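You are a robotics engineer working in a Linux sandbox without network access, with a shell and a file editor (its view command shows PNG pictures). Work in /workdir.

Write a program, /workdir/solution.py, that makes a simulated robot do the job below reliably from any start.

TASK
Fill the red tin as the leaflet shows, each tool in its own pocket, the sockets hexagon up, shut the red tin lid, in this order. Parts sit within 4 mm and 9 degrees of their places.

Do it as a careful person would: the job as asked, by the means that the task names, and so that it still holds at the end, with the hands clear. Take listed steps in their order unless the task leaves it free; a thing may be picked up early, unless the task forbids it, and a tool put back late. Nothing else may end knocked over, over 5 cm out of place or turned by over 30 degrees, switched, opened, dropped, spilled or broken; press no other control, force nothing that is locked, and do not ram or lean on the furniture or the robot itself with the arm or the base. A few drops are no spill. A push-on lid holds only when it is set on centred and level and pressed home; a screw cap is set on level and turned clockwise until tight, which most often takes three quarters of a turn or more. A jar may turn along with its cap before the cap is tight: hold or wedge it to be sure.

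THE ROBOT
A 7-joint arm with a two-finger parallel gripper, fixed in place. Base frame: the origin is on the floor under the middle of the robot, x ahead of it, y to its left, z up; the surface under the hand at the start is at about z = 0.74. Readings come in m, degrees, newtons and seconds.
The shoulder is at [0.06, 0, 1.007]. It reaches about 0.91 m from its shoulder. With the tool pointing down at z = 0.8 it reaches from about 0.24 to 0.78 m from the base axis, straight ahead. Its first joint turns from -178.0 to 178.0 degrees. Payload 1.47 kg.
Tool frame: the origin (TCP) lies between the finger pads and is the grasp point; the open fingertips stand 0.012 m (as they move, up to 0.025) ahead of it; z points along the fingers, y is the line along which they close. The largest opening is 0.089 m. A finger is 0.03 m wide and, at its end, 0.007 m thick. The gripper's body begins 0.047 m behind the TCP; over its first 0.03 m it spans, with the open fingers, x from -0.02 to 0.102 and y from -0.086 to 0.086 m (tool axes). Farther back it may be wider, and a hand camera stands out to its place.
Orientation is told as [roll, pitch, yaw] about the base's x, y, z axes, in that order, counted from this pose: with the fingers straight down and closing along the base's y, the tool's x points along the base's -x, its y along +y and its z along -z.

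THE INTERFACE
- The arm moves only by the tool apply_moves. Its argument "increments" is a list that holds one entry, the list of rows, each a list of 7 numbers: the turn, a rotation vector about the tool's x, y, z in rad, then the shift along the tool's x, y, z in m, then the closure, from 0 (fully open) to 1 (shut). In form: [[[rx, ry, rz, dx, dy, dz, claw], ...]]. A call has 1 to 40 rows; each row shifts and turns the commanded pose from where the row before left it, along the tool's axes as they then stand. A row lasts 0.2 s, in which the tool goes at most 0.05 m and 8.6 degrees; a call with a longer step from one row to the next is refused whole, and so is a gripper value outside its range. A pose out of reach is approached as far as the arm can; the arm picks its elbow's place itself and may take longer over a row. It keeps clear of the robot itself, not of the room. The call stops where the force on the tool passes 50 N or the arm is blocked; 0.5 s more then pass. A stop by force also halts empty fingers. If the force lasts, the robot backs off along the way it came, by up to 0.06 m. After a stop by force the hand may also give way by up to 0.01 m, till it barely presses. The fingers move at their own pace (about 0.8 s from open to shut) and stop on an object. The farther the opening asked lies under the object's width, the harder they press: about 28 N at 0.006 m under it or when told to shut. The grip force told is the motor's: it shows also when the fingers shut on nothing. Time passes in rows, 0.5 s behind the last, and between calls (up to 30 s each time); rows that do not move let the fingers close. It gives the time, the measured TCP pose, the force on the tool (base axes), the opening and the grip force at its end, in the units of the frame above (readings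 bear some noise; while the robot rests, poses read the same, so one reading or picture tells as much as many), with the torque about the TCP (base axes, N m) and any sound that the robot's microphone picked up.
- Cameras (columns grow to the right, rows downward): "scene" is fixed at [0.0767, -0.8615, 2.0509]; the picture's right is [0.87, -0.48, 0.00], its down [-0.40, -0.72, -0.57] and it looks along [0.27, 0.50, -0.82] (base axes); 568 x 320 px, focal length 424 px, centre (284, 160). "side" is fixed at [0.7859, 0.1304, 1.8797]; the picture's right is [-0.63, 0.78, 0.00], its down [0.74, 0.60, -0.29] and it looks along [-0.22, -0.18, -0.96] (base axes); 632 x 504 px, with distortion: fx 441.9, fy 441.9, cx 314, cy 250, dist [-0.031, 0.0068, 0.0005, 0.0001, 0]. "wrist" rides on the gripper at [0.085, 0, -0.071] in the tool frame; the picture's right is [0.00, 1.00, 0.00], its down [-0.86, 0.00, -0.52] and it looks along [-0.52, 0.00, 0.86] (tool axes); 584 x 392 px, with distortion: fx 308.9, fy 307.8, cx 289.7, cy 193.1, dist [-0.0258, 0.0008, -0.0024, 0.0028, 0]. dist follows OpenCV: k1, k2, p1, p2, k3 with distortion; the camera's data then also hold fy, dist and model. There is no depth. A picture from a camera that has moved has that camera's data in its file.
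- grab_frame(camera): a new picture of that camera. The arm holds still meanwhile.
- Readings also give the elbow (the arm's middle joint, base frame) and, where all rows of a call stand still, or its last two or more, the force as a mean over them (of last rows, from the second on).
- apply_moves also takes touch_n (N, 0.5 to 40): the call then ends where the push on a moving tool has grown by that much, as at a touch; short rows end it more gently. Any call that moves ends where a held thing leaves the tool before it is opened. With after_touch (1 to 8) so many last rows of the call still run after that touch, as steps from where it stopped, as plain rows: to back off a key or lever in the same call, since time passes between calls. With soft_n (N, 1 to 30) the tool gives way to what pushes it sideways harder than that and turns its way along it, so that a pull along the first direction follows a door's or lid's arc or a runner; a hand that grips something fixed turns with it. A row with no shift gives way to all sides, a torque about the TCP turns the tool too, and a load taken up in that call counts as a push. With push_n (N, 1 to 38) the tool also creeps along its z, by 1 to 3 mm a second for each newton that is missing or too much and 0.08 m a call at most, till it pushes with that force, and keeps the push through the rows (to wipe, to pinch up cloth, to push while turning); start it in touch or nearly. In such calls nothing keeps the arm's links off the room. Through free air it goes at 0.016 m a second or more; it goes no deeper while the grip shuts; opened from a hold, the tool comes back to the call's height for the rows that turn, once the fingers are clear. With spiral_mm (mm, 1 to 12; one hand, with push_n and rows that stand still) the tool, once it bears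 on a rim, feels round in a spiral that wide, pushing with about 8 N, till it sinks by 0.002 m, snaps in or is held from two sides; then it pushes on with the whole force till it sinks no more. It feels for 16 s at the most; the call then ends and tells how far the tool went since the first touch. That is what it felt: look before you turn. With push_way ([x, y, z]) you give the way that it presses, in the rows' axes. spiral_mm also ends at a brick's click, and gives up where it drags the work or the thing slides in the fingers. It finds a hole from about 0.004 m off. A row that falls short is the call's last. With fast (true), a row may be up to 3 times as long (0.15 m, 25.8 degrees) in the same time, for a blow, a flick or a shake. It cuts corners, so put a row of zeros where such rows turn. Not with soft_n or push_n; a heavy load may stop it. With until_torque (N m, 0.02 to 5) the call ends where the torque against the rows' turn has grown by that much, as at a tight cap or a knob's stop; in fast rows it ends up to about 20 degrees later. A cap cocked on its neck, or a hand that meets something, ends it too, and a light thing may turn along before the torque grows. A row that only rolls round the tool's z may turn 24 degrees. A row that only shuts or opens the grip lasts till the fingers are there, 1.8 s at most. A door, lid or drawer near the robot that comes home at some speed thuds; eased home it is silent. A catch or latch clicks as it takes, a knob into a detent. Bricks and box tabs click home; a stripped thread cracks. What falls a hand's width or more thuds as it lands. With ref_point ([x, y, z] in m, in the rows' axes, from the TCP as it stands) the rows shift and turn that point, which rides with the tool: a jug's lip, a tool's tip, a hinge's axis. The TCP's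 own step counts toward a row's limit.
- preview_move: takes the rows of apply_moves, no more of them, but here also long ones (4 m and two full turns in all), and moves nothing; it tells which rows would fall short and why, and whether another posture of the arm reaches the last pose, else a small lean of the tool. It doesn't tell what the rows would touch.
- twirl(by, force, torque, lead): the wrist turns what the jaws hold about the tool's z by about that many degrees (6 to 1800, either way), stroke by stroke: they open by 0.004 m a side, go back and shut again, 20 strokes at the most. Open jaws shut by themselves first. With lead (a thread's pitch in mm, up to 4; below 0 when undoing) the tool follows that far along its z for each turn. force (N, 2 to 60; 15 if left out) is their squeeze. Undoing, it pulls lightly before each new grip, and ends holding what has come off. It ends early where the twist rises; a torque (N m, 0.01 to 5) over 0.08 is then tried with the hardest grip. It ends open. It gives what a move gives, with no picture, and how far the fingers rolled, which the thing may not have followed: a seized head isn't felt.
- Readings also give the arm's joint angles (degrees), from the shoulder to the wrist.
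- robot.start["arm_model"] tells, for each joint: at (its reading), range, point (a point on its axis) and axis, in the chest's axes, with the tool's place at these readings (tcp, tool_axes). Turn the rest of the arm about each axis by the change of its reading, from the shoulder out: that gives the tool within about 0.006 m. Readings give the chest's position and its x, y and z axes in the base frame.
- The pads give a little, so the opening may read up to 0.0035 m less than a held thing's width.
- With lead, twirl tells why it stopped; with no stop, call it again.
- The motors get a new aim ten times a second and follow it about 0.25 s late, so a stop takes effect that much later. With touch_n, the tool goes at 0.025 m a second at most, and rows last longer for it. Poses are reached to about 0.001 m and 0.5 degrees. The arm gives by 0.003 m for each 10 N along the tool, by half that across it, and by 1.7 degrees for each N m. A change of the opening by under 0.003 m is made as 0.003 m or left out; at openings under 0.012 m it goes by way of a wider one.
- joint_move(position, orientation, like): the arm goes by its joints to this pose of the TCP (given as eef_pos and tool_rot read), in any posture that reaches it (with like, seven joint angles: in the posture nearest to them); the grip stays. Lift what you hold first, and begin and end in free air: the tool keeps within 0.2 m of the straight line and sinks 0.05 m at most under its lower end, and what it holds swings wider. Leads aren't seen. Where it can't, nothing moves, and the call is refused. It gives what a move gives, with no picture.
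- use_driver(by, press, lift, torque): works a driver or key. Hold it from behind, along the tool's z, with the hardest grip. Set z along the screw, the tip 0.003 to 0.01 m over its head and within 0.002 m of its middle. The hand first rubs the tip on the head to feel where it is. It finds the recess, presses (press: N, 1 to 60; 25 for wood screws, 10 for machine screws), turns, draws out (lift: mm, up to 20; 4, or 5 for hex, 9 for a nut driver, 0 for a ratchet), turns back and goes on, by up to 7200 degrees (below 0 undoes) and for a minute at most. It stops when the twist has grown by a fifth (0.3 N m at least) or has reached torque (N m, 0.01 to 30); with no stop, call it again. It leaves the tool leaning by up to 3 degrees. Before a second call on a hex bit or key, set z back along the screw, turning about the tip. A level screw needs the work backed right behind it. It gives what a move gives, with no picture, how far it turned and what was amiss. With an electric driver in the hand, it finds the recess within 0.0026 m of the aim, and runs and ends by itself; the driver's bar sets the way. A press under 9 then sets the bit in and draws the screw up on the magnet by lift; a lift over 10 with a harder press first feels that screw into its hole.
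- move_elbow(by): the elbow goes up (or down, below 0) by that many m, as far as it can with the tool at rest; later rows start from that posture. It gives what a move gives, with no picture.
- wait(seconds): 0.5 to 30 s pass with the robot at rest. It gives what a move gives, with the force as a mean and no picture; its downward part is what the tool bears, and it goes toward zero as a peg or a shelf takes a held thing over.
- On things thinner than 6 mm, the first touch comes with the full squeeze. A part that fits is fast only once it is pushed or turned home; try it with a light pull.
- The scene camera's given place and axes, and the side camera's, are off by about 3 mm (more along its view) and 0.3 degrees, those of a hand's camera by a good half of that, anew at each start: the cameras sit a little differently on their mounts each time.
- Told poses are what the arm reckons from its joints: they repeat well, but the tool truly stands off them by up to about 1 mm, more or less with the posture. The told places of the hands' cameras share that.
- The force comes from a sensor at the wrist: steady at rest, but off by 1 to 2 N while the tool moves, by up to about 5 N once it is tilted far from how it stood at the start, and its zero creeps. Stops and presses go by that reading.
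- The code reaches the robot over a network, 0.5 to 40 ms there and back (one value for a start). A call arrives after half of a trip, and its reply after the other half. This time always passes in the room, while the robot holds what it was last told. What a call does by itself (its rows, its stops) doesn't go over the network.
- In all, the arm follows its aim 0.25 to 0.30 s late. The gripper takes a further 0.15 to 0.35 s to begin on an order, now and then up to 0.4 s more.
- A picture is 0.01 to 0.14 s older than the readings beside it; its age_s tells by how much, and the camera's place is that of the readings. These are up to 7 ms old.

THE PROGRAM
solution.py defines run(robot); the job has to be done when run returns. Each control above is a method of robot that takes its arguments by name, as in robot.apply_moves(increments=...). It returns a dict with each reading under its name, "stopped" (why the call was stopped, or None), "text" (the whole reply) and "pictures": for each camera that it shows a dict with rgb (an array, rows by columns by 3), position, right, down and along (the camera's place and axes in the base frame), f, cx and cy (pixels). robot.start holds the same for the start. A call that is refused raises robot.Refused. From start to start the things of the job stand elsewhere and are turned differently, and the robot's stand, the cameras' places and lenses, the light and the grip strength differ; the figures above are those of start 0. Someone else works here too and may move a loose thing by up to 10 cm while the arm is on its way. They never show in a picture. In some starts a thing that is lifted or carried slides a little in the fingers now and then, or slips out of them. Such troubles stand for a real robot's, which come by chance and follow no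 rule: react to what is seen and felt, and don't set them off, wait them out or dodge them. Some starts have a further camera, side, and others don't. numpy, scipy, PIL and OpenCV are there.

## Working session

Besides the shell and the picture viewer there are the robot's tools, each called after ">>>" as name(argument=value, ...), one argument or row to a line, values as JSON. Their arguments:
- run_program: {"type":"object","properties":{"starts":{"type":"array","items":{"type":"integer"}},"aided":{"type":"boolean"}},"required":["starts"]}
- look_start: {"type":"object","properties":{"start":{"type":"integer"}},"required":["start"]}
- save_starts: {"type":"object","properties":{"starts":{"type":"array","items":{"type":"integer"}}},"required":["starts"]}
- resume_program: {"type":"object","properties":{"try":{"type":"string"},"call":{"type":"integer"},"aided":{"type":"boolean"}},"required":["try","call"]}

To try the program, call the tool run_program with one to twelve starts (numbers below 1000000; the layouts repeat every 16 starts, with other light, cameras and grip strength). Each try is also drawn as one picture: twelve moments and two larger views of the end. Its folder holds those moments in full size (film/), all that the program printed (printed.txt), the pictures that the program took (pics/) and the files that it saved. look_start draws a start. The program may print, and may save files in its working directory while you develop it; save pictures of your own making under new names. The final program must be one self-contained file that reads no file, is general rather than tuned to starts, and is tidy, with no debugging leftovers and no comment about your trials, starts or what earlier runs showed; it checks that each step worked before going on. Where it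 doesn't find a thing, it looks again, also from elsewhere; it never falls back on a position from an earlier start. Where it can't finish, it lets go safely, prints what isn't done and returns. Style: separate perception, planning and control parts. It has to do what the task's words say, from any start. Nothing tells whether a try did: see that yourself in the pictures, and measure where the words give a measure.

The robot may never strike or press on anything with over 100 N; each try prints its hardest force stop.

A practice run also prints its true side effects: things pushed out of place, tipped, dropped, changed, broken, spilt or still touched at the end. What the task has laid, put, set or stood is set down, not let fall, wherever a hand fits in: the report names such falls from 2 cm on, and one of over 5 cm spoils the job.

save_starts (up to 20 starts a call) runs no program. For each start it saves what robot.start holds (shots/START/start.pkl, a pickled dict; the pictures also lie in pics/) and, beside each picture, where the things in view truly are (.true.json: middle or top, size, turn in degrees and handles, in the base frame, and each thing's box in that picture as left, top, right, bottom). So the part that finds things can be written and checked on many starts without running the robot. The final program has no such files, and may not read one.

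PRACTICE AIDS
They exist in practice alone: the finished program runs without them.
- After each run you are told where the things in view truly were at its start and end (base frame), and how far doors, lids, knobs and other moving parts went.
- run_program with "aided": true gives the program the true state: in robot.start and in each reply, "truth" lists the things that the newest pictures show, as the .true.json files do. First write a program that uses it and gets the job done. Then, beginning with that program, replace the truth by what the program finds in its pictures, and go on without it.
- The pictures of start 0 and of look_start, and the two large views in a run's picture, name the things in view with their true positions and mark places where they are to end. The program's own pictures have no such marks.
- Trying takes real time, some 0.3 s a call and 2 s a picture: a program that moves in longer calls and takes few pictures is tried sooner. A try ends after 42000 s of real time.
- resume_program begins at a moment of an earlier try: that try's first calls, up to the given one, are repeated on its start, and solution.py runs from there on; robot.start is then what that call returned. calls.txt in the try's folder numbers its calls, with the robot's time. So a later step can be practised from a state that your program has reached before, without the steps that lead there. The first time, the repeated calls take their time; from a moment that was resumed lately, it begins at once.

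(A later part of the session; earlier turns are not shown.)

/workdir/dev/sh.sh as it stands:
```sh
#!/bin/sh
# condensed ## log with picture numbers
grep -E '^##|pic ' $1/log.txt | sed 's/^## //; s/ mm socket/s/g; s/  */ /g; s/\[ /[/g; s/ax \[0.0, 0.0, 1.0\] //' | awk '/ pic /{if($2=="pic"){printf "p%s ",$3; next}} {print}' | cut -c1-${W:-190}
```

```bash
cd /workdir && cat src/p_planning.py
```

```text
# ======================================================================================
# Planning: reach, clearance, grips and routes
# ======================================================================================

SHOULDER = np.array([0.06, 0.0, 1.007])
UPPER_ARM, FOREARM = np.array([0.0525, 0.293]), np.array([0.0775, 0.3425])     # offset, length
WRIST_OFFSET, WRIST_LENGTH, LONGEST_SPAN = 0.076, 0.247, 0.640
TRAVEL_W = 26 * MM          # hand and load travel above this level, over all that stands on the board
PICK_ROOM, RELEASE_ROOM = 12 * MM, 4 * MM      # how much wider than a part the fingers open
PICK_STYLES = ((PICK_ROOM, 0), (6 * MM, 0), (9 * MM, 7), (12 * MM, 14), (18 * MM, 25))     # room and twist, from plain to awkward
APPROACH, LIFT, ABOVE = 32 * MM, 30 * MM, 20 * MM      # straight stretches before and after a grip, and before a release


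def posture(tools, spare=0.0):
    """For each tool pose: the joint angles with the elbow up, the wrist's place, and whether the arm gets there.

    `spare` keeps that many degrees more from the postures in which the arm would swing its elbow aside.
    """
    p, R = np.array([t.p for t in tools]), np.array([t.R for t in tools])
    x, z = R[..., 0], R[..., 2]
    hub = p - WRIST_LENGTH * z - SHOULDER
    upper, fore, forearm = np.linalg.norm(UPPER_ARM), np.linalg.norm(FOREARM), unit(hub)
    for _ in range(6):
        side = unit(forearm - dot(forearm, z)[:, None] * z)
        wrist = hub - WRIST_OFFSET * side
        span, bearing = np.linalg.norm(wrist, axis=1), np.arctan2(wrist[:, 1], wrist[:, 0])
        lean = np.arccos(wrist[:, 2] / span)
        shoulder = lean - np.arccos(np.clip((upper ** 2 + span ** 2 - fore ** 2) / (2 * upper * span), -1, 1))
        slope = lean + np.arccos(np.clip((fore ** 2 + span ** 2 - upper ** 2) / (2 * fore * span), -1, 1))
        shoulder, slope = shoulder - np.arctan2(*UPPER_ARM), slope + np.arctan2(*FOREARM)
        forearm = np.column_stack([np.sin(slope) * np.cos(bearing), np.sin(slope) * np.sin(bearing), np.cos(slope)])
    across, bend = level_normal(wrist), unit(np.cross(forearm, z))
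    joints = np.degrees(np.column_stack([
        bearing, shoulder, 0 * span, slope - shoulder,
        np.arctan2(dot(np.cross(across, bend), forearm), dot(across, bend)),
        np.arccos(dot(forearm, z)), np.arctan2(dot(np.cross(side, x), z), dot(side, x))]))
    reached = ((span < LONGEST_SPAN) & (joints[:, 3] < 160 - spare) & (np.abs(joints[:, 4]) < 110 - spare)
               & (joints[:, 5] > 14 + spare) & (np.abs(joints[:, 6]) < 150))
    return joints, wrist + SHOULDER, reached


def yaw_within_limits(tool):
    """The tool's angles, with the yaw counted so that moving between two of them spares the last joint's stop."""
    yaw, pitch, roll = angles_of(tool.R)
    bearing = np.degrees(np.arctan2(tool.p[1], tool.p[0] - SHOULDER[0]))
    return np.array([bearing + (yaw - bearing) % 360, pitch, roll])


def between(start, end, step, degrees=7.0):
    """Poses on the way from start to end, the end included."""
    first, last = yaw_within_limits(start), yaw_within_limits(end)
    count = int(np.ceil(max(np.linalg.norm(end.p - start.p) / step, np.abs(last - first).sum() / degrees, 1)))
    return [Pose(start.p + share * (end.p - start.p), attitude(*(first + share * (last - first))))
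            for share in np.arange(1, count + 1) / count]


def hand_balls(opening):
    """Balls (x, y, z, radius) in the tool's frame that make up the hand."""
    tip, gap = fingertip_reach(opening) / MM, opening / 2 / MM
    finger = [(x, y, 0, 0) for x in np.linspace(-15, 15, 7) for y in (0, 7)]
    finger += [(x, 3.5, back, 3.7) for x in np.linspace(-11.5, 11.5, 5) for back in (4, 9)]
    finger += [(x, 6.5, back, 7) for x in (-8.5, 0, 8.5) for back in (17, 27)]
    finger += [(x, y, back, r) for x in (-6, 6) for y, back, r in ((12, 41, 13), (26, 61, 16))]
    balls = [(x, side * (gap + y), tip - back, r) for x, y, back, r in finger for side in (-1, 1)]
    balls += [(0, side * y, z, r) for side in (-1, 1) for y, z, r in ((gap / 2 + 30, -65, 22), (20, -100, 38))]
    balls += [(-16, 0, -100, 38), (0, 0, -140, 42), (0, 0, -190, 42), (0, 0, -240, 48)]
    balls += [(91, 0, -81, 29), (62, 0, -118, 16)]
    return np.array(balls) * MM


def load_balls(held):
    """Balls in the tool's frame around a held part, whose pose is given in that frame."""
    balls = []
    for solid in part_solids(held):
        length, radius = solid.half[:2]
        inset = max(length - radius / 2, 0)
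        for along in np.linspace(-inset, inset, int(length / 0.008) + 2):
            balls.append([*solid.frame.point((along, 0, 0)), radius])
    return np.array(balls)


class Scene:
    """What the hand has to keep clear of."""

    def __init__(self, tin, parts=(), fittings=(), lid_angle=LID_OPEN):
        self.tin = tin
        (u0, u1, v0, v1), (u, v) = TROUGH, TIN_HALF
        self.floors = [Solid.between(tin, (-1, -1, TABLE_W - 0.1), (1, 1, TABLE_W)), board_solid(tin),
                       Solid.between(tin, (-u, -v, BOARD_W), (u, v, TROUGH_W))]
        self.floors += [Solid.between(tin, (a, c, BOARD_W), (b, d, 0))
                        for a, b, c, d in ((-u, u0, -v, v), (u1, u, -v, v), (-u, u, -v, v0), (-u, u, v1, v))]
        self.floors += [Solid.between(tin, (a, c, BOARD_W), (b, d, RIM_W)) for a, b, c, d in (
            (-u, 2 * MM - u, -v, v), (u - 2 * MM, u, -v, v), (-u, u, -v, 2 * MM - v), (-u, u, v - 2 * MM, v))]
        self.lid = lid_solid(tin, lid_angle)
        self.floors.append(Solid.between(tin, (u - 2 * MM, -v, BOARD_W), (u + 0.02, v, RIM_W + 1.5 * MM)))     # the hinge
        lid_face = Solid.between(lid_frame(tin, lid_angle), (-LID_LENGTH - 0.012, -v - 0.004, -2 * MM), (-0.015, v + 0.004, 0.026))
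        self.tall = [lid_face, leaflet_solid(tin).grown(8 * MM),
                     Solid.between(tin, (-1, WALL_V, -1), (1, 1, 1)), Solid.between(tin, (WALL_U, -1, -1), (1, 1, 1))]
        self.things = [solid.grown(1.5 * MM) for part in parts for solid in part_solids(part)]
        self.things += [fitting.grown(0 if is_rack(fitting) else 1.5 * MM) for fitting in fittings]
        self.travel_level = max([tin.p[2] + TRAVEL_W] + [solid.corners()[:, 2].max() + 2 * MM for solid in self.things])

    @staticmethod
    def gap(solids, tools, balls):
        """The least distance between the solids and the balls carried through these tool poses."""
        centres = np.concatenate([tool.point(balls[:, :3]) for tool in tools])
        radii = np.tile(balls[:, 3], len(tools))
        low, high, least = (centres - radii[:, None]).min(0), (centres + radii[:, None]).max(0), 0.02
        for solid in solids:
            extent = np.abs(solid.frame.R) @ solid.half + least
            if np.all(solid.frame.p - extent < high) and np.all(solid.frame.p + extent > low):
                least = min(least, (solid.distance(centres) - radii).min())
        return least

    def room(self, tools, opening):
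        """The hand's distance from things in these poses, the tall ones counting as nearer; negative if it touches."""
        balls = hand_balls(opening)
        if self.gap(self.floors, tools, balls) < 0.3 * MM:
            return -1.0
        return min(self.gap(self.things, tools, balls), 0.6 * self.gap(self.tall, tools, balls))

    def passable(self, tools, balls):
        _, wrists, reached = posture(tools)
        wrist_balls = np.column_stack([wrists, np.full(len(wrists), 0.06)])
        return (reached.all() and self.gap(self.tall, tools, balls) > 3 * MM
                and self.gap(self.tall + self.things, [Pose(np.zeros(3), np.eye(3))], wrist_balls) > 0)

    def route(self, start, goal, opening, held=None):
        """Waypoints from start to goal: up, across as low as is safe, and down. None if there is no way."""
        balls = hand_balls(opening) if held is None else np.vstack([hand_balls(opening), load_balls(held)])
        turning = [start] + between(start, Pose(goal.p, goal.R), step=1.0, degrees=15)
        hang = max(-(balls[:, :3] @ tool.R[2] - balls[:, 3]).min() for tool in turning)
        lowest = self.travel_level + hang
        v_start, v_goal = self.tin.local([start.p, goal.p])[:, 1]

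        def front(v, attitude_of):
            return Pose(self.tin.point((-0.05, np.clip(v, -0.3, 0.3), 0)), attitude_of.R)

        middle = (v_start + v_goal) / 2
        detours = ([], [front(middle, turning[len(turning) // 2])],
                   [front(v_start, start), front(v_goal, goal)],
                   [front(v_start, start), front(middle, start), front(middle, goal), front(v_goal, goal)])
        for level, detour in product(lowest + np.array([0, 0.02, 0.05, 0.09, 0.13]), detours):
            ends = [Pose(np.r_[t.p[:2], max(t.p[2], level)], t.R) for t in (start, goal)]
            height = max(level, min(start.p[2], goal.p[2]))
            stops = [ends[0]] + [Pose(np.r_[t.p[:2], height], t.R) for t in detour] + [ends[1]]
            way = [tool for a, b in zip(stops, stops[1:]) for tool in between(a, b, 0.015, 10)]
            rises = between(start, ends[0], 0.02)[1:] + between(goal, ends[1], 0.02)
            if self.passable(way[1:] + rises, balls):
                return stops + [goal]
        return None

    def lookout(self, target, direction, distance, near):
        """A tool pose close to `near` whose camera sees the target from that direction, or None."""
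        if self.lid.grown(12 * MM).met_by(target, direction[None])[0]:
            return None
        options = [attitude(yaw, pitch) for yaw in range(0, 360, 15) for pitch in (0, 10, 20, 30, 40, 50)]
        tools = [Pose(target + distance * direction - R @ CAMERA_MOUNT, R) for R in options]
        off_centre = angle_between(-direction @ np.array(options), unit(CAMERA_LOOKS + (0.08, 0, 0)))
        swing = np.array([np.abs(yaw_within_limits(t) - yaw_within_limits(near)).sum() for t in tools])
        usable = posture(tools, spare=14)[2] & (off_centre < 24)
        ranked = sorted(np.flatnonzero(usable), key=lambda index: off_centre[index] + swing[index] / 5)
        return next((tools[index] for index in ranked if self.room([tools[index]], FULL_OPENING) > 8 * MM), None)

    def bare_places(self, part, axes):
        """Poses with these axes in which a part would rest on bare, level ground in easy reach, the nearest first."""
        spots = plane_grid(self.tin, (-0.23, 0.2), (-0.48, 0.5), 0.02).reshape(-1, 3)
        spots = spots[np.abs(np.linalg.norm(spots[:, :2] - SHOULDER[:2], axis=1) - 0.48) < 0.11]
        along = np.linspace(-1, 1, 7)[:, None, None] * part.kind.half_length * axes[0] * (1, 1, 0)
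        levels = floor_level(self.tin.local(spots + along + 0.035 * circle(8)[:, None, None]))
        spots = spots + np.outer(levels[0, 0], UP)
        room = np.min([solid.distance(spots + along) for solid in self.things + self.tall + [tin_solid(self.tin)]], axis=(0, 1))
        spots, taken = spots[(room > 0.04) & (np.ptp(levels, axis=(0, 1)) == 0)], []
        for spot in spots[np.argsort(np.linalg.norm(spots - part.pose.p, axis=1))]:
            if len(taken) < 10 and all(np.linalg.norm(spot - other) > 0.05 for other in taken):
                taken.append(spot)
                yield from (Pose.along(spot + UP * (part.kind.half_length if axis[2] > 0.8 else part.kind.radius), axis) for axis in axes)


@dataclass(frozen=True, eq=False)
class Hold:
    """The tool's pose in a part's frame, and the opening with which it holds the part."""
    tool: Pose
    width: float

    @staticmethod
    def askew(width, slant, along, beyond):
        """`slant` is 0 for fingers that come along the axis from its upper end, and +-90 from the side.

        The middle of the fingertips lies at `along` on the axis and `beyond` past it.
        """
        sin, cos = np.sin(np.radians(slant)), np.cos(np.radians(slant))
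        axes = np.column_stack([(sin, 0, cos), (0, 1, 0), (-cos, 0, sin)])
        return Hold(Pose(np.array([along, 0, np.sign(slant) * beyond]) - fingertip_reach(width) * axes[:, 2], axes), width)


def corner_drop(slant):
    """How far a pad's corner leads its middle when the pad is that much askew."""
    return PAD_HALF * abs(np.sin(np.radians(slant)))


def end_holds(kind, buried, slants=(0, 6, 12, 18), beyonds=(0,)):
    """From above on a standing part, the pads' corners keeping clear of that much of its foot."""
    foot, top = kind.body[0, :2]
    places = [(slant, foot + buried + above + corner_drop(slant), beyond)
              for beyond in beyonds for slant in slants for above in (3 * MM, 5 * MM, 9 * MM)]
    return [Hold.askew(kind.grip_width, side * slant, along, beyond) for slant, along, beyond in places
            if top - along > 0.17 * (top - foot) for side in ((-1, 1) if slant else (1,))]


def side_holds(kind, places):
    """From above on a lying part, at these places along it and at several depths."""
    depths = (kind.radius - 1.5 * MM,) if kind.upright else (5 * MM, 3.5 * MM, 2.4 * MM)
    holds = []
    for along, depth, lean, side in product(places, depths, (0, -6, 6, -12, 12, -22, 22), (-1, 1)):
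        width = 2 * max(radius for start, end, radius in kind.body if start < along + PAD_HALF and end > along - PAD_HALF)
        if depth - corner_drop(lean) > (0 if kind.upright else 1.5 * MM):
            holds.append(Hold.askew(width, side * (90 + lean), along, depth - corner_drop(lean)))
    return holds


def leaning_holds(kind):
    """On a lying socket or bit from either end, the pads' lower corners reaching down to the floor."""
    return [Hold.askew(kind.grip_width, side * (90 - end * lean), kind.body[0, :2].mean() + end * (6 * MM - corner_drop(90 - lean)),
                       kind.radius - 1.2 * MM - corner_drop(lean)) for lean in (14, 28, 42) for end in (1, -1) for side in (-1, 1)]


def lengthwise_holds(kind):
    """From above on a short lying part, with a finger at each of its ends."""
    width, axes = 2 * kind.half_length, attitude(90)
    return [Hold(Pose(np.array([0, aside, fingertip_reach(width) - depth]), axes @ turn(UP, yaw)), width)
            for aside in np.array([0, -6, 6, -10, 10, -12.5, 12.5]) * MM for yaw in (0, 180)
            for depth in (kind.radius - 1.5 * MM, 3.5 * MM) if width + PICK_ROOM < FULL_OPENING]


def corner_holds(kind):
    """Askew, so that the pads clear the floor both when the part lies and when it stands."""
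    slants = (-30, 30, -60, 60, -38, 38, -52, 52) if kind.family == "socket" else (-30, 30)
    return [Hold.askew(kind.grip_width, slant, 2 * MM - kind.half_length + corner_drop(slant),
                       kind.radius - 1.2 * MM - corner_drop(90 - slant)) for slant in slants]


@dataclass(frozen=True)
class Transfer:
    """Where the tool takes a part, where it leaves it, and where the part then is."""
    part: Part
    width: float
    opening: float
    pick: Pose
    place: Pose
    goal: Pose
    to_seat: bool


def tool_options(scene, kind, pose, hold, room_wanted, steepest, twist=0):
    """The workable tool poses for one hold, spun about the part's axis, each with its cost.

    With a twist, the pads stand that much askew to the part and square it up as they close.
    """
    if abs(pose.x[2]) > 0.8:
        spins = np.arange(0, 360, 15) + angles_of(scene.tin.R @ FINGERS_DOWN)[0]
    else:
        spins = np.add.outer([0, 180], [0] if kind.head else [0, -5, 5, -10, 10, -17, 17, -25, 25]).ravel()
    pivot = np.array([hold.tool.point((0, 0, fingertip_reach(hold.width) - 7 * MM))[0], 0, 0])
    tools = [pose @ Pose(pivot, turn((1, 0, 0), spin) @ turn(UP, askew)) @ hold.tool.moved(-pivot)
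             for spin in spins for askew in {twist, -twist}]
    options = []
    for tool, joints, reached in zip(tools, *posture(tools)[::2]):
        lean = angle_between(tool.z, -UP)
        if not reached or lean > steepest or scene.room([tool], hold.width) <= 0:
            continue
        way = [tool] + [tool.moved(share * APPROACH * back) for back in (-tool.z, UP) for share in (0.5, 1)]
        room = scene.room(way, hold.width + room_wanted) if posture(way + [tool.moved(UP * 0.05)])[2].all() else -1
        if room > 0:
            strain = (max(abs(joints[6]) - 110, 0) + max(abs(joints[4]) - 70, 0) + max(30 - joints[5], 0)) / 10
            options.append((tool, lean / 3 + max(12 - room / MM, 0) + strain))
    return options


def find_transfer(scene, start, failed_grips, room, twist, part, holds, goals, steepest):
    """The best way to bring a part to the first goal that one of the holds can serve; with no goals, to its seat.

    A long tool may be left a few millimetres above its seat where the foam has no room for the fingers.
    """
    kind, to_seat = part.kind, goals is None
    drops = (0, 3 * MM, 5 * MM, 7 * MM) if to_seat and not kind.upright else (0,)
    picks = {hold: tool_options(scene, kind, part.pose, hold, room, steepest, twist) for hold in holds}
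    picks = {hold: options for hold, options in picks.items() if options}

    @cache
    def approachable(pick, width):
        return scene.route(start, pick.moved(-pick.z * APPROACH), width + room) is not None

    def candidates(hold, goal):
        for drop in drops:
            places = tool_options(scene, kind, goal.moved(UP * drop), hold, RELEASE_ROOM, steepest)
            for pick, pick_cost in picks[hold]:
                tried = sum(abs(pick.y @ grip.y) > 0.85 and pick.z @ grip.z > 0.98 for grip in failed_grips)
                pick_angles = yaw_within_limits(pick)
                for place, place_cost in places:
                    yaw, _, roll = np.abs(pick_angles - angles_at(place))
                    cost = holds.index(hold) / 8 + drop / MM + pick_cost + place_cost + roll / 3 + 15 * tried
                    yield (cost + yaw / (3 if kind.family == "bit" else 60),
                           Transfer(part, hold.width, hold.width + room, pick, place, goal.moved(UP * drop), to_seat))
            if places:
                return

    angles_at = cache(yaw_within_limits)
    for goal in () if not picks else [scene.tin @ kind.seat] if to_seat else goals:
        ranked = sorted((candidate for hold in picks for candidate in candidates(hold, goal)), key=lambda pair: pair[0])
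        for transfer in islice((transfer for _, transfer in ranked if approachable(transfer.pick, transfer.width)), 12):
            held = gripped(kind, transfer.pick.inverse() @ part.pose)
            if scene.route(transfer.pick.moved(UP * LIFT), transfer.place.moved(UP * ABOVE), transfer.width, held):
                return transfer
    return None


def plan_step(scene, start, part, failed_grips=()):
    """The next transfer for a part: into its seat if that can be done, else to a bare place where it is better off."""
    kind = part.kind
    standing = list(scene.bare_places(part, [UP]))
    lying = list(scene.bare_places(part, [scene.tin.y, -scene.tin.y]))
    loose = end_holds(kind, kind.sink if kind.family == "bit" else 7 * MM, (0, 10, 20, 30, 40), (0, -7 * MM))

    def can_be_stood(pose):
        return any(tool_options(scene, kind, pose, hold, PICK_ROOM, 65) for hold in corner_holds(kind))

    if not kind.upright:
        anywhere = [along for along in kind.grip_at + np.array([0, -10, 10, -20, 20, 30, 40]) * MM
                    if along < (kind.head[0] - kind.head[1] - PAD_HALF if kind.head else kind.half_length)]
        ways = [(part, side_holds(kind, [kind.grip_at]), None, 35), (part, side_holds(kind, anywhere), lying, 45),
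                (part, lengthwise_holds(kind), lying, 45)]
    elif not part.fallen:
        ways = [(part, end_holds(kind, kind.sink), None, 40), (part, loose, standing, 45)]
    elif not part.standing:
        lying = list(filter(can_be_stood, lying))
        ways = [(part, corner_holds(kind), standing, 65), (part, side_holds(kind, np.array([0, -8, 8, -14, 14, -20]) * MM), lying, 45),
                (part, leaning_holds(kind), lying, 50), (part, lengthwise_holds(kind), lying, 45)]
    else:
        lying = [pose for pose in lying if can_be_stood(Pose.along(pose.p, -pose.x))]
        ways = [(part.reversed(), corner_holds(kind), lying, 65), (part.reversed(), loose, standing, 45)]
    transfers = (find_transfer(scene, start, failed_grips, room, twist, *way)
                 for room, twist in PICK_STYLES if kind.upright or not twist for way in ways)
    return next(filter(None, transfers), None)


def gripped(kind, pose):
    """A part, given in the tool's frame, once the closing fingers have squared it up between them."""
    axis = pose.x * ((0, 1, 0) if abs(pose.x[1]) > 0.8 else (1, 0, 1))
    return Part(kind, Pose.along(pose.p * (1, 0, 1), axis))


def refuges(scene, tool, part, opening):
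    """Tool poses, turned as now, that would set the held part on bare ground."""
    for goal in scene.bare_places(part, [UP if part.standing else part.pose.x]):
        place = tool.moved(goal.p - part.pose.p)
        if scene.route(tool, place.moved(UP * ABOVE), opening, Part(part.kind, tool.inverse() @ part.pose)):
            yield place


def search_offsets(kind, seat):
    """Where to try for a pocket, one after the other: a spiral for round pockets, mostly along for long ones."""
    if kind.upright:
        return [0.5 * MM * np.sqrt(count) * turn(UP, 137.5 * count)[:, 0] for count in range(22)]
    steps = ((0, 0), (1.2, 0), (-1.2, 0), (2.4, 0), (-2.4, 0), (0, 1), (0, -1), (3.6, 0), (-3.6, 0), (5, 0), (-5, 0))
    return [(along * seat.x + across * seat.y) * MM for along, across in steps]


def sight_lines(ahead, bearings, slope=0.65):
    """Directions to look from, in order of preference: at these bearings from a level direction, then steeper ones."""
    sides = [turn(UP, bearing) @ ahead for bearing in bearings]
    return [unit(UP + lean * side) for lean in (slope, slope / 2) for side in sides] + [UP]


def lid_swing(tin, start, end):
    """Tool poses that swing the lid by its tab, with one clear of it at either end, or None.

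    The tab is held in that corner of the pads which points along the lid half way through the swing.
    """
    middle = (start + end) / 2
    pad_x, best_pitch = (-10.5 * MM, 129 - middle) if middle > 70 else (12 * MM, 43 - middle)
    steps = [(start, 0.03)] + [(angle, 0) for angle in np.linspace(start, end, int(abs(start - end) / 2.5) + 2)] + [(end, 0.03)]
    for more in (0, -6, 6, -12, 12):
        axes = tin.R @ attitude(180, best_pitch + more)
        tools = [Pose(lid_frame(tin, angle).point(TAB - (out, 0, 0)) - axes @ (pad_x, 0, 21 * MM), axes) for angle, out in steps]
        if posture(tools)[2].all():
            return tools
    return None
```

```bash
cd /workdir && cat src/b_kit.py src/r_arm.py src/t_lid.py
```

```text
# ======================================================================================
# The kit. Places are given in the tin's frame: the origin lies in the middle of the
# foam's top, u runs toward the hinge, v along it, and w upward.
# ======================================================================================

NOMINAL_TABLE_Z = 0.74
TABLE_W, BOARD_W, RIM_W = -29.3 * MM, -17.3 * MM, 2.7 * MM
TIN_HALF = np.array([80, 146]) * MM
BOARD_MIDDLE, BOARD_HALF = np.array([62, 0]) * MM, np.array([160, 360]) * MM
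TROUGH, TROUGH_W = np.array([-68.0, 31.4, 26.0, 79.5]) * MM, -10 * MM     # room for the fingers: its u and v limits
LEAFLET_FOOT_U, LEAFLET_LEAN, WALL_U, WALL_V = 228 * MM, 28.0, 430 * MM, 605 * MM
LEAFLET_FROM_V = 170 * MM
RACK_HEIGHT, REST_HEIGHT = 11 * MM, 15 * MM       # of the wooden fittings on the board
RACK_HOLE = 9 * MM                                # its depth
RACK_LENGTH = 60 * MM                             # a fitting longer than this is the rack for the bits
HINGE = np.array([81 * MM, 0, RIM_W])
LID_OPEN, LID_LENGTH, LID_DEPTH = 130.0, 161 * MM, 24.2 * MM
TAB, TAB_WIDTH = np.array([-167.5, 0, 5]) * MM, 34 * MM     # the tab, in the lid's frame

# Size, outer diameter, diameter along the middle of the rim, v of the pocket and v of its printed number, in mm.
SOCKET_TABLE = ((22, 29.7, 27.7, 119.7, 119.76), (19, 26.1, 24.05, 81.9, 81.54), (17, 23.7, 21.55, 47.2, 47.34),
                (15, 21.4, 19.2, 14.9, 14.52), (14, 20.1, 18.0, -15.6, -16.03), (13, 18.8, 16.65, -44.8, -45.26),
                (12, 17.8, 15.55, -72.85, -73.22), (11, 17.0, 14.5, -100.05, -100.11), (10, 16.2, 13.5, -126.4, -126.85))
SOCKET_U, NUMBER_U = 57.9, 37.4
RING_TABLE = {"red": (16, -78), "yellow": (16, -102), "green": (16, -126),
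              "blue": (-16, -78), "orange": (-16, -102), "white": (-16, -126)}
RING_RADIUS, RING_HOLE = 8 * MM, 4.05 * MM
NUMBER_MARKS = np.array([(NUMBER_U, row[-1], 0) for row in SOCKET_TABLE]) * MM
RING_MARKS = np.array([(u, v, 0) for u, v in RING_TABLE.values()]) * MM
MARKS = np.vstack([NUMBER_MARKS, RING_MARKS])


@dataclass(frozen=True, eq=False)
class Kind:
    """One tool of the set. Its own x axis points to the hexagon, tip, head or collar."""
    name: str
    family: str
    body: np.ndarray        # cylinders along the axis: from, to, radius
    seat: Pose              # where it belongs, in the tin's frame
    sink: float             # how deep it lies in the foam there
    grip_width: float       # the opening read when it is held
    grip_at: float = 0.0    # where along the axis a long tool is held
    head: tuple = ()        # a ratchet's head: place along the axis, radius, half height
    ring: float = 0.0       # a socket's diameter along the middle of its rim
    colour: str = ""

    @property
    def upright(self):
        return self.family in ("socket", "bit")

    @property
    def half_length(self):
        return -self.body[0, 0]

    @property
    def radius(self):
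        return self.body[:, 2].max()


def make_kind(name, family, body, centre, axis, sink, grip_width, grip_at=0, head=(), **more):
    return Kind(name, family, np.array(body, float) * MM, Pose.along(np.array(centre) * MM, axis),
                sink * MM, grip_width * MM, grip_at * MM, tuple(x * MM for x in head), **more)


SOCKETS = [make_kind(f"{size} mm socket", "socket", [(-15, 15, d / 2)], (SOCKET_U, v, 3), UP, 12, d + 0.1, ring=ring * MM)
           for size, d, ring, v, _ in SOCKET_TABLE]
BITS = [make_kind(f"{colour} bit", "bit", [(-15, 4.5, 3.5), (4.5, 15, 2.3)], (u, v, 5), UP, 10, 6.8, colour=colour)
        for colour, (u, v) in RING_TABLE.items()]
RATCHETS = [make_kind("large ratchet", "ratchet", [(-92.5, -17, 7.5), (-17, 61, 5.7)], (14.1, 43.1, -1),
                      (0, -1, 0), 8.5, 14.9, -20.5, (76.5, 16, 7.5)),
            make_kind("small ratchet", "ratchet", [(-70, -13, 6), (-13, 46, 4.6)], (-20.05, 63.6, -1),
                      (0, 1, 0), 7, 11.9, -20, (58, 12, 6))]
EXTENSIONS = [make_kind("long extension", "extension", [(-75, -64, 4.9), (-64, 51, 5.6), (51, 75, 8.65)],
                        (-51.9, 59.8, -0.3), (0, 1, 0), 9, 10.8, -3),
              make_kind("short extension", "extension", [(-37.5, -26.5, 4.9), (-26.5, 13.5, 5.6), (13.5, 37.5, 8.65)],
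                        (-51.9, -79.5, -0.3), (0, 1, 0), 9, 10.8, -6)]
LEAFLET_STEPS = [SOCKETS[:4], SOCKETS[4:], BITS, RATCHETS, EXTENSIONS]
LEAFLET_ORDER = [kind for step in LEAFLET_STEPS for kind in step]


@dataclass(frozen=True, eq=False)
class Part:
    """A tool and where it is."""
    kind: Kind
    pose: Pose

    @property
    def standing(self):
        return abs(self.pose.x[2]) > 0.8

    @property
    def fallen(self):
        """Whether a socket or bit lies on its side or stands on its head."""
        return self.kind.upright and self.pose.x[2] <= 0.8

    def reversed(self):
        return Part(self.kind, Pose.along(self.pose.p, -self.pose.x))

    def at_home(self, tin):
        """Whether it is down in its pocket, the right way round."""
        seat = tin @ self.kind.seat
        off = self.pose.p - seat.p
        askew = angle_between(self.pose.x, seat.x) > (9 if self.kind.upright else 4.5)
        return np.linalg.norm(off[:2]) < 4 * MM and -5 * MM < off[2] < 3 * MM and not askew


def part_solids(part):
    """Cylinders that make up a part."""
    solids = [Solid.between(part.pose, (a, -r, -r), (b, r, r), round=True) for a, b, r in part.kind.body]
    if part.kind.head:
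        place, radius, half = part.kind.head
        drive = part.pose @ Pose(np.array([place, 0, 0]), turn((0, 1, 0), -90))
        solids.append(Solid.between(drive, (-half, -radius, -radius), (21 * MM, radius, radius), round=True))
    return solids


def floor_level(uv, foam=0.0):
    """The w of the foam, the board or the table at these places of the tin's frame."""
    uv = np.asarray(uv)[..., :2]
    in_tin = np.all(np.abs(uv) < TIN_HALF, axis=-1)
    on_board = np.all(np.abs(uv - BOARD_MIDDLE) < BOARD_HALF, axis=-1)
    return np.where(in_tin, foam, np.where(on_board, BOARD_W, TABLE_W))


def is_rack(fitting):
    return fitting.half.max() > RACK_LENGTH / 2


def lid_frame(tin, angle):
    """The lid at an angle: x runs from its free edge to the hinge, z out of its top."""
    return tin @ Pose(HINGE, turn((0, 1, 0), angle))


def board_solid(tin):
    return Solid.between(tin, (*(BOARD_MIDDLE - BOARD_HALF), TABLE_W), (*(BOARD_MIDDLE + BOARD_HALF), BOARD_W))


def tin_solid(tin):
    return Solid.between(tin, (*-TIN_HALF, BOARD_W), (*TIN_HALF, RIM_W))


def lid_solid(tin, angle):
    return Solid.between(lid_frame(tin, angle), (-LID_LENGTH, -TIN_HALF[1], 0), (0, TIN_HALF[1], LID_DEPTH))


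def leaflet_solid(tin, v_from=-WALL_V):
    foot = tin @ Pose(np.array([LEAFLET_FOOT_U, 0, TABLE_W]), turn((0, 1, 0), LEAFLET_LEAN))
    return Solid.between(foot, (0, v_from, 0), (0.1, WALL_V, 0.31))


# The hand, in the tool's frame.
FULL_OPENING = 88.8 * MM
PAD_HALF = 15 * MM
CAMERA_MOUNT = np.array([0.0857, 0.0, -0.0713])
CAMERA_LOOKS = unit(np.array([-0.52, 0.0, 0.86]))


def fingertip_reach(opening):
    """How far the fingertips stand ahead of the TCP; they swing on links."""
    return np.sqrt(0.055 ** 2 - (0.035465 - (FULL_OPENING - opening) / 2) ** 2) - 0.0299


# ======================================================================================
# Control: the arm
# ======================================================================================

class Setback(Exception):
    """A step did not work; the job looks again and goes on from what it finds."""


class Arm:
    """Moves the tool through poses in the base frame and keeps track of the commanded pose."""

    def __init__(self, robot):
        self.robot, self.reading = robot, robot.start
        self.aim, self.claw = self.pose, 1 - self.opening / FULL_OPENING
        self.mount = np.zeros(6)
        self.clicks = 0

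    @property
    def pose(self):
        roll, pitch, yaw = self.reading["tool_rot"]
        return Pose(np.array(self.reading["eef_pos"], float), attitude(yaw, pitch, roll))

    @property
    def opening(self):
        return self.reading["gripper_width"]

    def look(self):
        return View(self.robot.grab_frame(camera="wrist")["pictures"]["wrist"], self.opening, self.mount)

    def send(self, poses, **options):
        """Run through the poses, one a row. False if the robot stopped on the way."""
        rows, last = [], self.aim
        for pose in poses:
            step, last = last.inverse() @ pose, pose
            rows.append([*Rotation.from_matrix(step.R).as_rotvec().tolist(), *step.p.tolist(), float(self.claw)])
        for first in range(0, len(rows), 40):
            self.reading = self.robot.apply_moves(increments=[rows[first:first + 40]], **options)
            self.clicks += "click" in str(self.reading.get("heard"))
            if self.reading["stopped"]:
                self.aim = self.pose
                return False
        off = last.inverse() @ self.pose
        if np.linalg.norm(off.p) > 3 * MM or Rotation.from_matrix(off.R).magnitude() > np.radians(1.2):
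            self.aim = self.pose
        elif np.linalg.norm(last.p - self.aim.p) > 2 * MM:
            self.aim = last.moved((self.pose.p - last.p) / 2)
        else:
            self.aim = last
        return np.linalg.norm(off.p) < 6 * MM

    def travel(self, waypoints, step=0.035, opening=None):
        """Go through free air, pausing at each corner so that it is not cut, and come out with that opening."""
        poses, last = [], self.aim
        if opening is not None and abs(opening - self.opening) > 2 * MM:
            self.travel(waypoints[:1], step)
            self.set_opening(opening)
            waypoints, last = waypoints[1:], self.aim
        for point in waypoints:
            leg = between(last, point, step)
            if np.linalg.norm(point.p - last.p) > 0.2 * MM or not np.allclose(point.R, last.R, atol=1e-3):
                poses += leg + [point]
            last = point
        if not self.send(poses + [last]):
            raise Setback(f"the arm fell short of its way ({self.reading['stopped'] or 'out of reach'})")

    def shift(self, by, step=0.012):
        self.travel([self.aim.moved(by)], step)

    def feel(self, target, force=3.0, step=3 * MM):
        """Move straight to a pose until something is touched. Returns how much of the way was left."""
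        start, way = self.aim, unit(target.p - self.aim.p)
        if self.send(between(start, target, step), touch_n=force):
            return 0.0
        return max((target.p - self.pose.p) @ way, 0.0)

    def set_opening(self, opening):
        self.claw = float(np.clip(1 - opening / FULL_OPENING, 0, 1))
        self.send([self.aim])

    def unwind(self, tool):
        """Go to a pose in free air by the joints, into the plain posture with the elbow up."""
        yaw, pitch, roll = angles_of(tool.R)
        self.reading = self.robot.joint_move(position=tool.p.tolist(), orientation=[roll, pitch, yaw],
                                             like=posture([tool])[0][0].tolist())
        self.aim = self.pose if self.reading["stopped"] else tool

    @property
    def swivel(self):
        """How far the elbow has swung aside."""
        return abs(self.reading["joint angles"][2])

    def raise_elbow(self):
        self.reading = self.robot.move_elbow(by=0.2)
        self.aim = self.pose


# ======================================================================================
# Control: the lid
# ======================================================================================

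PRESS_SPOT = np.array([-140 * MM, 0, LID_DEPTH])        # in the lid's frame
LID_BALANCED, LID_AJAR = 80.0, 4.0


def see_lid(job, expected):
    """The lid's angle from a look from above: the expected one, unless the picture clearly says otherwise."""
    job.go(Pose(job.tin.point((-0.1, 0, 0.3)), job.tin.R @ attitude(180, 25)), job.scene(lid_angle=expected), FULL_OPENING)
    seen = lid_angle(job.arm.look(), job.tin)
    return expected if abs(seen - expected) < 6 else seen


def swing_lid(job, start, end):
    """Take the lid by the edges of its tab and swing it. False if the tab isn't there."""
    arm, tools = job.arm, lid_swing(job.tin, start, end)
    if tools is None:
        raise Setback("the lid is out of reach")
    job.go(tools[0], job.scene(lid_angle=start), TAB_WIDTH + 10 * MM)
    if arm.feel(tools[1], 4, 4 * MM) < 3 * MM:
        arm.set_opening(0)
    holding = abs(arm.opening - TAB_WIDTH) < 4 * MM
    if holding:
        arm.send(tools[2:-1] + [tools[-2]], soft_n=5)
    arm.set_opening(TAB_WIDTH + 10 * MM)
    arm.shift(tools[-1].p - tools[-2].p if holding else tools[0].p - tools[1].p)
    return holding


def press_lid(job, latched):
    """Press the lid down with the closed fingers, harder each time, until it has clicked and stays down."""
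    arm, clicks = job.arm, job.arm.clicks
    home = Pose(lid_frame(job.tin, 0).point(PRESS_SPOT) + UP * fingertip_reach(0), job.tin.R @ attitude(180))
    job.go(home.moved(UP * 0.07), job.scene(lid_angle=15), 0)
    for force in (10, 22, 38):
        arm.feel(home.moved(-UP * 0.025), force)
        arm.shift(UP * 0.015)
        arm.feel(home.moved(-UP * 5 * MM), 2, 1.5 * MM)
        down = abs(arm.pose.p[2] - home.p[2]) < 1.8 * MM
        if down and (latched or arm.clicks > clicks):
            break
    arm.shift(UP * 0.12)
    return down


def shut_lid(job):
    """Swing the lid over, ease it down with a second grip, and press it home."""
    angle, clicks = LID_OPEN, job.arm.clicks
    for miss in (0, 0, 0, 2, -2, 4, -4):
        angle = see_lid(job, angle)
        if angle < 15:
            return press_lid(job, job.arm.clicks > clicks)
        end = LID_BALANCED if angle > 95 else LID_AJAR
        with suppress(Setback):
            angle = end if swing_lid(job, angle + miss, end) else angle
    return False


def run(robot):
    job, shut = Job(robot), False
    try:
        job.get_bearings()
        job.fill()
        shut = not job.missing and shut_lid(job)
    except (Setback, robot.Refused) as trouble:
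        print(f"Stopped: {trouble}")
        if job.bench is not None:
            job.let_go()
    if job.missing:
        print("Not in the tin: " + ", ".join(kind.name for kind in job.missing))
    if not shut:
        print("The lid is not shut.")
```

```bash
cd /workdir && W=200 dev/sh.sh runs/021_start112 | grep -n -B6 -A14 SETBACK | head -70; ls runs/021_start112 runs/021_start112/pics | head -30
```

```text
72-p107 confirm red bit [135.6 215.7 -0.3] | true red bit e [0.7 0.6 0.8] yaw -90.0 tilt 0 
73-p108 relocate_tin [-0.3 -0.2 0. ] 
74-lower short -0.7 
75-p109 p110 in_its_seat checkseat red bit [16. -78. 5.] | true red bit e [1.1 0.3 1.1] yaw -76.0 tilt 0 
76-plan_step SEAT yellow bit pick [90. 0. 0.] place [90. 0. 0.] w 6.8 o 18.8 goal [16. -102. 5.] 
77-p111 confirm red bit [135.1 336.1 -0.3] | true yellow bit e [0.5 0.9 0.8] yaw -90.0 tilt 0 
78:SETBACK yellowbit the arm fell short of its way (stopped in row 9: the held thing left the tool; the commanded pose is now the measured one) call 396 pic 111 ['travel', 'go', 'insert', 'carry_out']
79-p112 p113 p114 p115 p116 p117 p118 p119 p120 p121 p122 p123 p124 p125 survey 9 loose, 9 missing, rough: large rat[27 -199]; long exte[-127 -236]; small rat[15 -252]; short ext[-57 -368]; red bit[114 2
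80-p126 p127 p128 p129 study 4 views red bit [114. 204.7 -14.1] ax [0.26, -0.97, 0.0] | true yellow bit e [1. 0.6 1. ] yaw 15.0 tilt 90 
81-plan_step NOPLAN red bit [114. 204.7 -14.1] ax [0.26, -0.97, 0.0] | true yellow bit e [1. 0.6 1. ] yaw 15.0 tilt 90 
82-plan_step SEAT green bit pick [-105. 0. 0.] place [-105. 0. 0.] w 6.8 o 18.8 goal [16. -126. 5.] 
83-p130 confirm red bit [135.5 245.9 -0.3] | true green bit e [0.6 0.7 0.8] yaw -90.0 tilt 0 
84-p131 relocate_tin [0.7 0.1 0. ] 
85-lower short 9.8 
86-lower short 8.7 
87-lower short -0.2 
88-p132 p133 in_its_seat checkseat green bit [16. -126. 5.] | true green bit e [-0.1 0.3 1.1] yaw -74.0 tilt 0 
89-plan_step SEAT blue bit pick [-90. 0. 0.] place [-90. 0. 0.] w 6.8 o 18.8 goal [-16. -78. 5.] 
90-p134 confirm red bit [135.6 185.8 -0.3] | true blue bit e [0.5 0.6 0.8] yaw -90.0 tilt 0 
91-p135 relocate_tin [0.4 0.1 0.4] 
92-lower short 9.1 
runs/021_start112:
001_none_getbearings.pkl
002_none_getbearings.pkl
003_none_getbearings.pkl
004_none_getbearings.pkl
005_none_getbearings.pkl
006_none_getbearings.pkl
007_22mmsocke_survey.pkl
008_22mmsocke_survey.pkl
009_22mmsocke_survey.pkl
010_22mmsocke_survey.pkl
011_22mmsocke_survey.pkl
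012_22mmsocke_survey.pkl
013_22mmsocke_survey.pkl
014_22mmsocke_survey.pkl
015_22mmsocke_survey.pkl
016_22mmsocke_survey.pkl
017_22mmsocke_survey.pkl
018_22mmsocke_survey.pkl
019_22mmsocke_survey.pkl
020_22mmsocke_survey.pkl
021_22mmsocke_study.pkl
022_22mmsocke_study.pkl
023_22mmsocke_study.pkl
024_22mmsocke_study.pkl
025_22mmsocke_study.pkl
026_22mmsocke_study.pkl
027_22mmsocke_study.pkl
028_22mmsocke_study.pkl
029_22mmsocke_study.pkl
```

```bash
cd /workdir && cat dev/lib.py | head -120; cat dev/t_plan4.py; cat dev/t_look.py
```

```text
import glob,pickle,os,sys,time
src=''.join(open(f).read() for f in sorted(glob.glob('/workdir/src/[a-y]_*.py')))
open('/tmp/sol_lib.py','w').write(src)
sys.path.insert(0,'/tmp')
from sol_lib import *
import sol_lib as S
np.set_printoptions(precision=2,suppress=True,linewidth=170)
def pic(f): return pickle.load(open(f,'rb'))
def view(f,mount=np.zeros(6)):
    p=pic(f); return View(p,p['width'],mount)
NUM={'twenty-two':22,'nineteen':19,'seventeen':17,'fifteen':15,'fourteen':14,'thirteen':13,'twelve':12,'eleven':11,'ten':10}
def size(k): return int(k.name[:2])
def kind_of(name):
    w=name.split()
    if 'leaflet' in name: return None
    if 'socket' in name: return next(k for k in SOCKETS if size(k)==NUM[w[0]])
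    if w[-1]=='bit': return next(k for k in BITS if k.colour==w[0])
    if w[-1]=='ratchet': return RATCHETS[w[0]=='small']
    if w[-1]=='extension': return EXTENSIONS[w[0]=='short']
def short(k): return k.name.replace(' ','')[:9]
def cal(d):
    m,p,R=pickle.load(open(d+'/cal.pickle','rb'))[:3]; return m,Pose(p,R)
def bench_of(d):
    m,p,R,wood,tints,fit=pickle.load(open(d+'/cal.pickle','rb'))
    return m,Bench(Pose(p,R),wood,tints,tuple(Solid(Pose(a,b),c) for a,b,c in fit))
KINDS={k.name:k for k in LEAFLET_ORDER}
def parts_of(p): return [Part(KINDS[n],Pose.along(c,x)) for n,c,x in p['parts']]
def pf(d,n): return glob.glob(f'{d}/{n:03d}_*.pkl')[0]
def draw(img,v,part,col=(0,255,0),k=1):
    for s in part_solids(part):
        cv2.polylines(img,[cv2.convexHull(np.round((v.project(s.corners())+.5)*k-.5).astype(np.int32))],True,col,1)
def up(img,k): return cv2.resize(np.ascontiguousarray(img),None,fx=k,fy=k,interpolation=cv2.INTER_CUBIC).clip(0,255).astype(np.uint8)
def crop(img,v,p,half,k=1):
    x,y=np.round(v.project(p)*k).astype(int); h=half*k
    return np.pad(img,((4*h,4*h),(4*h,4*h),(0,0)))[y+3*h:y+5*h,x+3*h:x+5*h]
def evimg(e): return (np.dstack([e.maps[...,BRIGHT],e.maps[...,ANY],0.4*e.maps[...,KNOWN]])*255).clip(0,255).astype(np.uint8)
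def save(img,f='/tmp/o.png'): cv2.imwrite(f,np.ascontiguousarray(img[...,::-1]).astype(np.uint8))
def tool_of(p):
    r,pi,y=p['tool_rot']; return Pose(np.array(p['eef_pos']),attitude(y,pi,r))
def truth_parts(p,fresh=False):
    out={}
    for n,t in p['truth'].items():
        k=kind_of(n)
        if k is None or (fresh and t['seen']!=p['n']): continue
        y=np.radians(t['yaw']); c=np.array(t['centre'],float)
        if k.upright: a=np.radians(t['tilt']); ax=np.cos(a)*UP+np.sin(a)*np.array([np.sin(y),-np.cos(y),0])
        else: ax=np.array([np.cos(y),np.sin(y),0])*(-1 if k.family=='extension' else 1)
        if k.head: c[2]-=0.0065 if k is RATCHETS[0] else 0.0075
        out[k]=Part(k,Pose.along(c,ax))
    return out
# lying bits / sockets round the rack
from lib import *
import collections
rng=np.random.default_rng(int(sys.argv[1])); m,b0=bench_of('runs/019_start85'); cnt=collections.Counter(); T=[]
fam=sys.argv[3] if len(sys.argv)>3 else 'bit'
if len(sys.argv)>4:
  for f in b0.fittings: print(b0.tin.local(f.frame.p)*1e3,f.half*1e3)
it=0; b0=replace(b0,fittings=[Solid(f.frame.moved(-UP*.0005),f.half-(0,0,.0005)) if is_rack(f) else f for f in b0.fittings])
while it<int(sys.argv[2]):
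    tin=Pose(np.array([rng.choice([.555,.605]),-.232+.05*rng.integers(5),.7693]),np.eye(3))
    if tin.p[0]>.6 and tin.p[1]>-.05: continue
    fit=[Solid(tin@b0.tin.inverse()@f.frame,f.half) for f in b0.fittings]; b=Bench(tin,None,None,fit)
    if fam=='bit': k=BITS[0]; u,v=rng.normal(135,22),185+30*rng.integers(6)+rng.normal(0,20); others=[Part(j,tin@j.seat) for j in SOCKETS]
    else: k=SOCKETS[rng.integers(9)]; u,v=rng.uniform(60,210),rng.uniform(160,360); others=[Part(j,Pose.along(tin.point((.137,.185+.03*i,0)),UP)) for i,j in enumerate(BITS)]
    a=rng.uniform(0,6.28); ax=np.array([np.cos(a),np.sin(a),0])
    c=tin.point((u*MM,v*MM,0)); c[2]=b.floor(c)+k.radius
    q=Part(k,Pose.along(c,ax)); B=load_balls(q); B[:,3]-=.0003
    if Scene.gap(fit+[tin_solid(tin),lid_solid(tin,130),leaflet_solid(tin)]+[s for o in others for s in part_solids(o)],[Pose(np.zeros(3),np.eye(3))],B)<0: continue
    it+=1
    sc=Scene(tin,others,fit); t0=time.time(); t=plan_step(sc,HOME,q); T.append(time.time()-t0)
    cnt['FAIL' if t is None else type(t).__name__]+=1
    if t is None: print(k.name[:2],round(u),round(v),'ang',round(np.degrees(a))%180,'z',round((c[2]-.752)*1e3),tin.p[:2],flush=True)
print(cnt,np.percentile(T,[50,90,100]))
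# usage: t_look.py run u v n1 n2 ... : crops with evidence and truth
from lib import *
d=sys.argv[1]; m,b=bench_of(d); u,v_=map(float,sys.argv[2:4]); half=int(os.environ.get('H',60)); k=int(os.environ.get('K',2))
P=b.tin.point((u*MM,v_*MM,-0.005)); cols=[]
for n in map(int,sys.argv[4:]):
    f=pf(d,n); v=view(f,m); e=Evidence(v,b); a=up(v.rgb,k); c=up(evimg(e),k)
    for q in truth_parts(pic(f),True).values(): draw(c,v,q,(255,0,0),k)
    cols.append(np.vstack([crop(a,v,P,half,k),crop(c,v,P,half,k)]))
save(np.hstack(cols))
```

```bash
cd /workdir && H=90 K=2 python3 dev/t_look.py runs/021_start112 114 205 126 127 128 129
```

```text
(no output)
```

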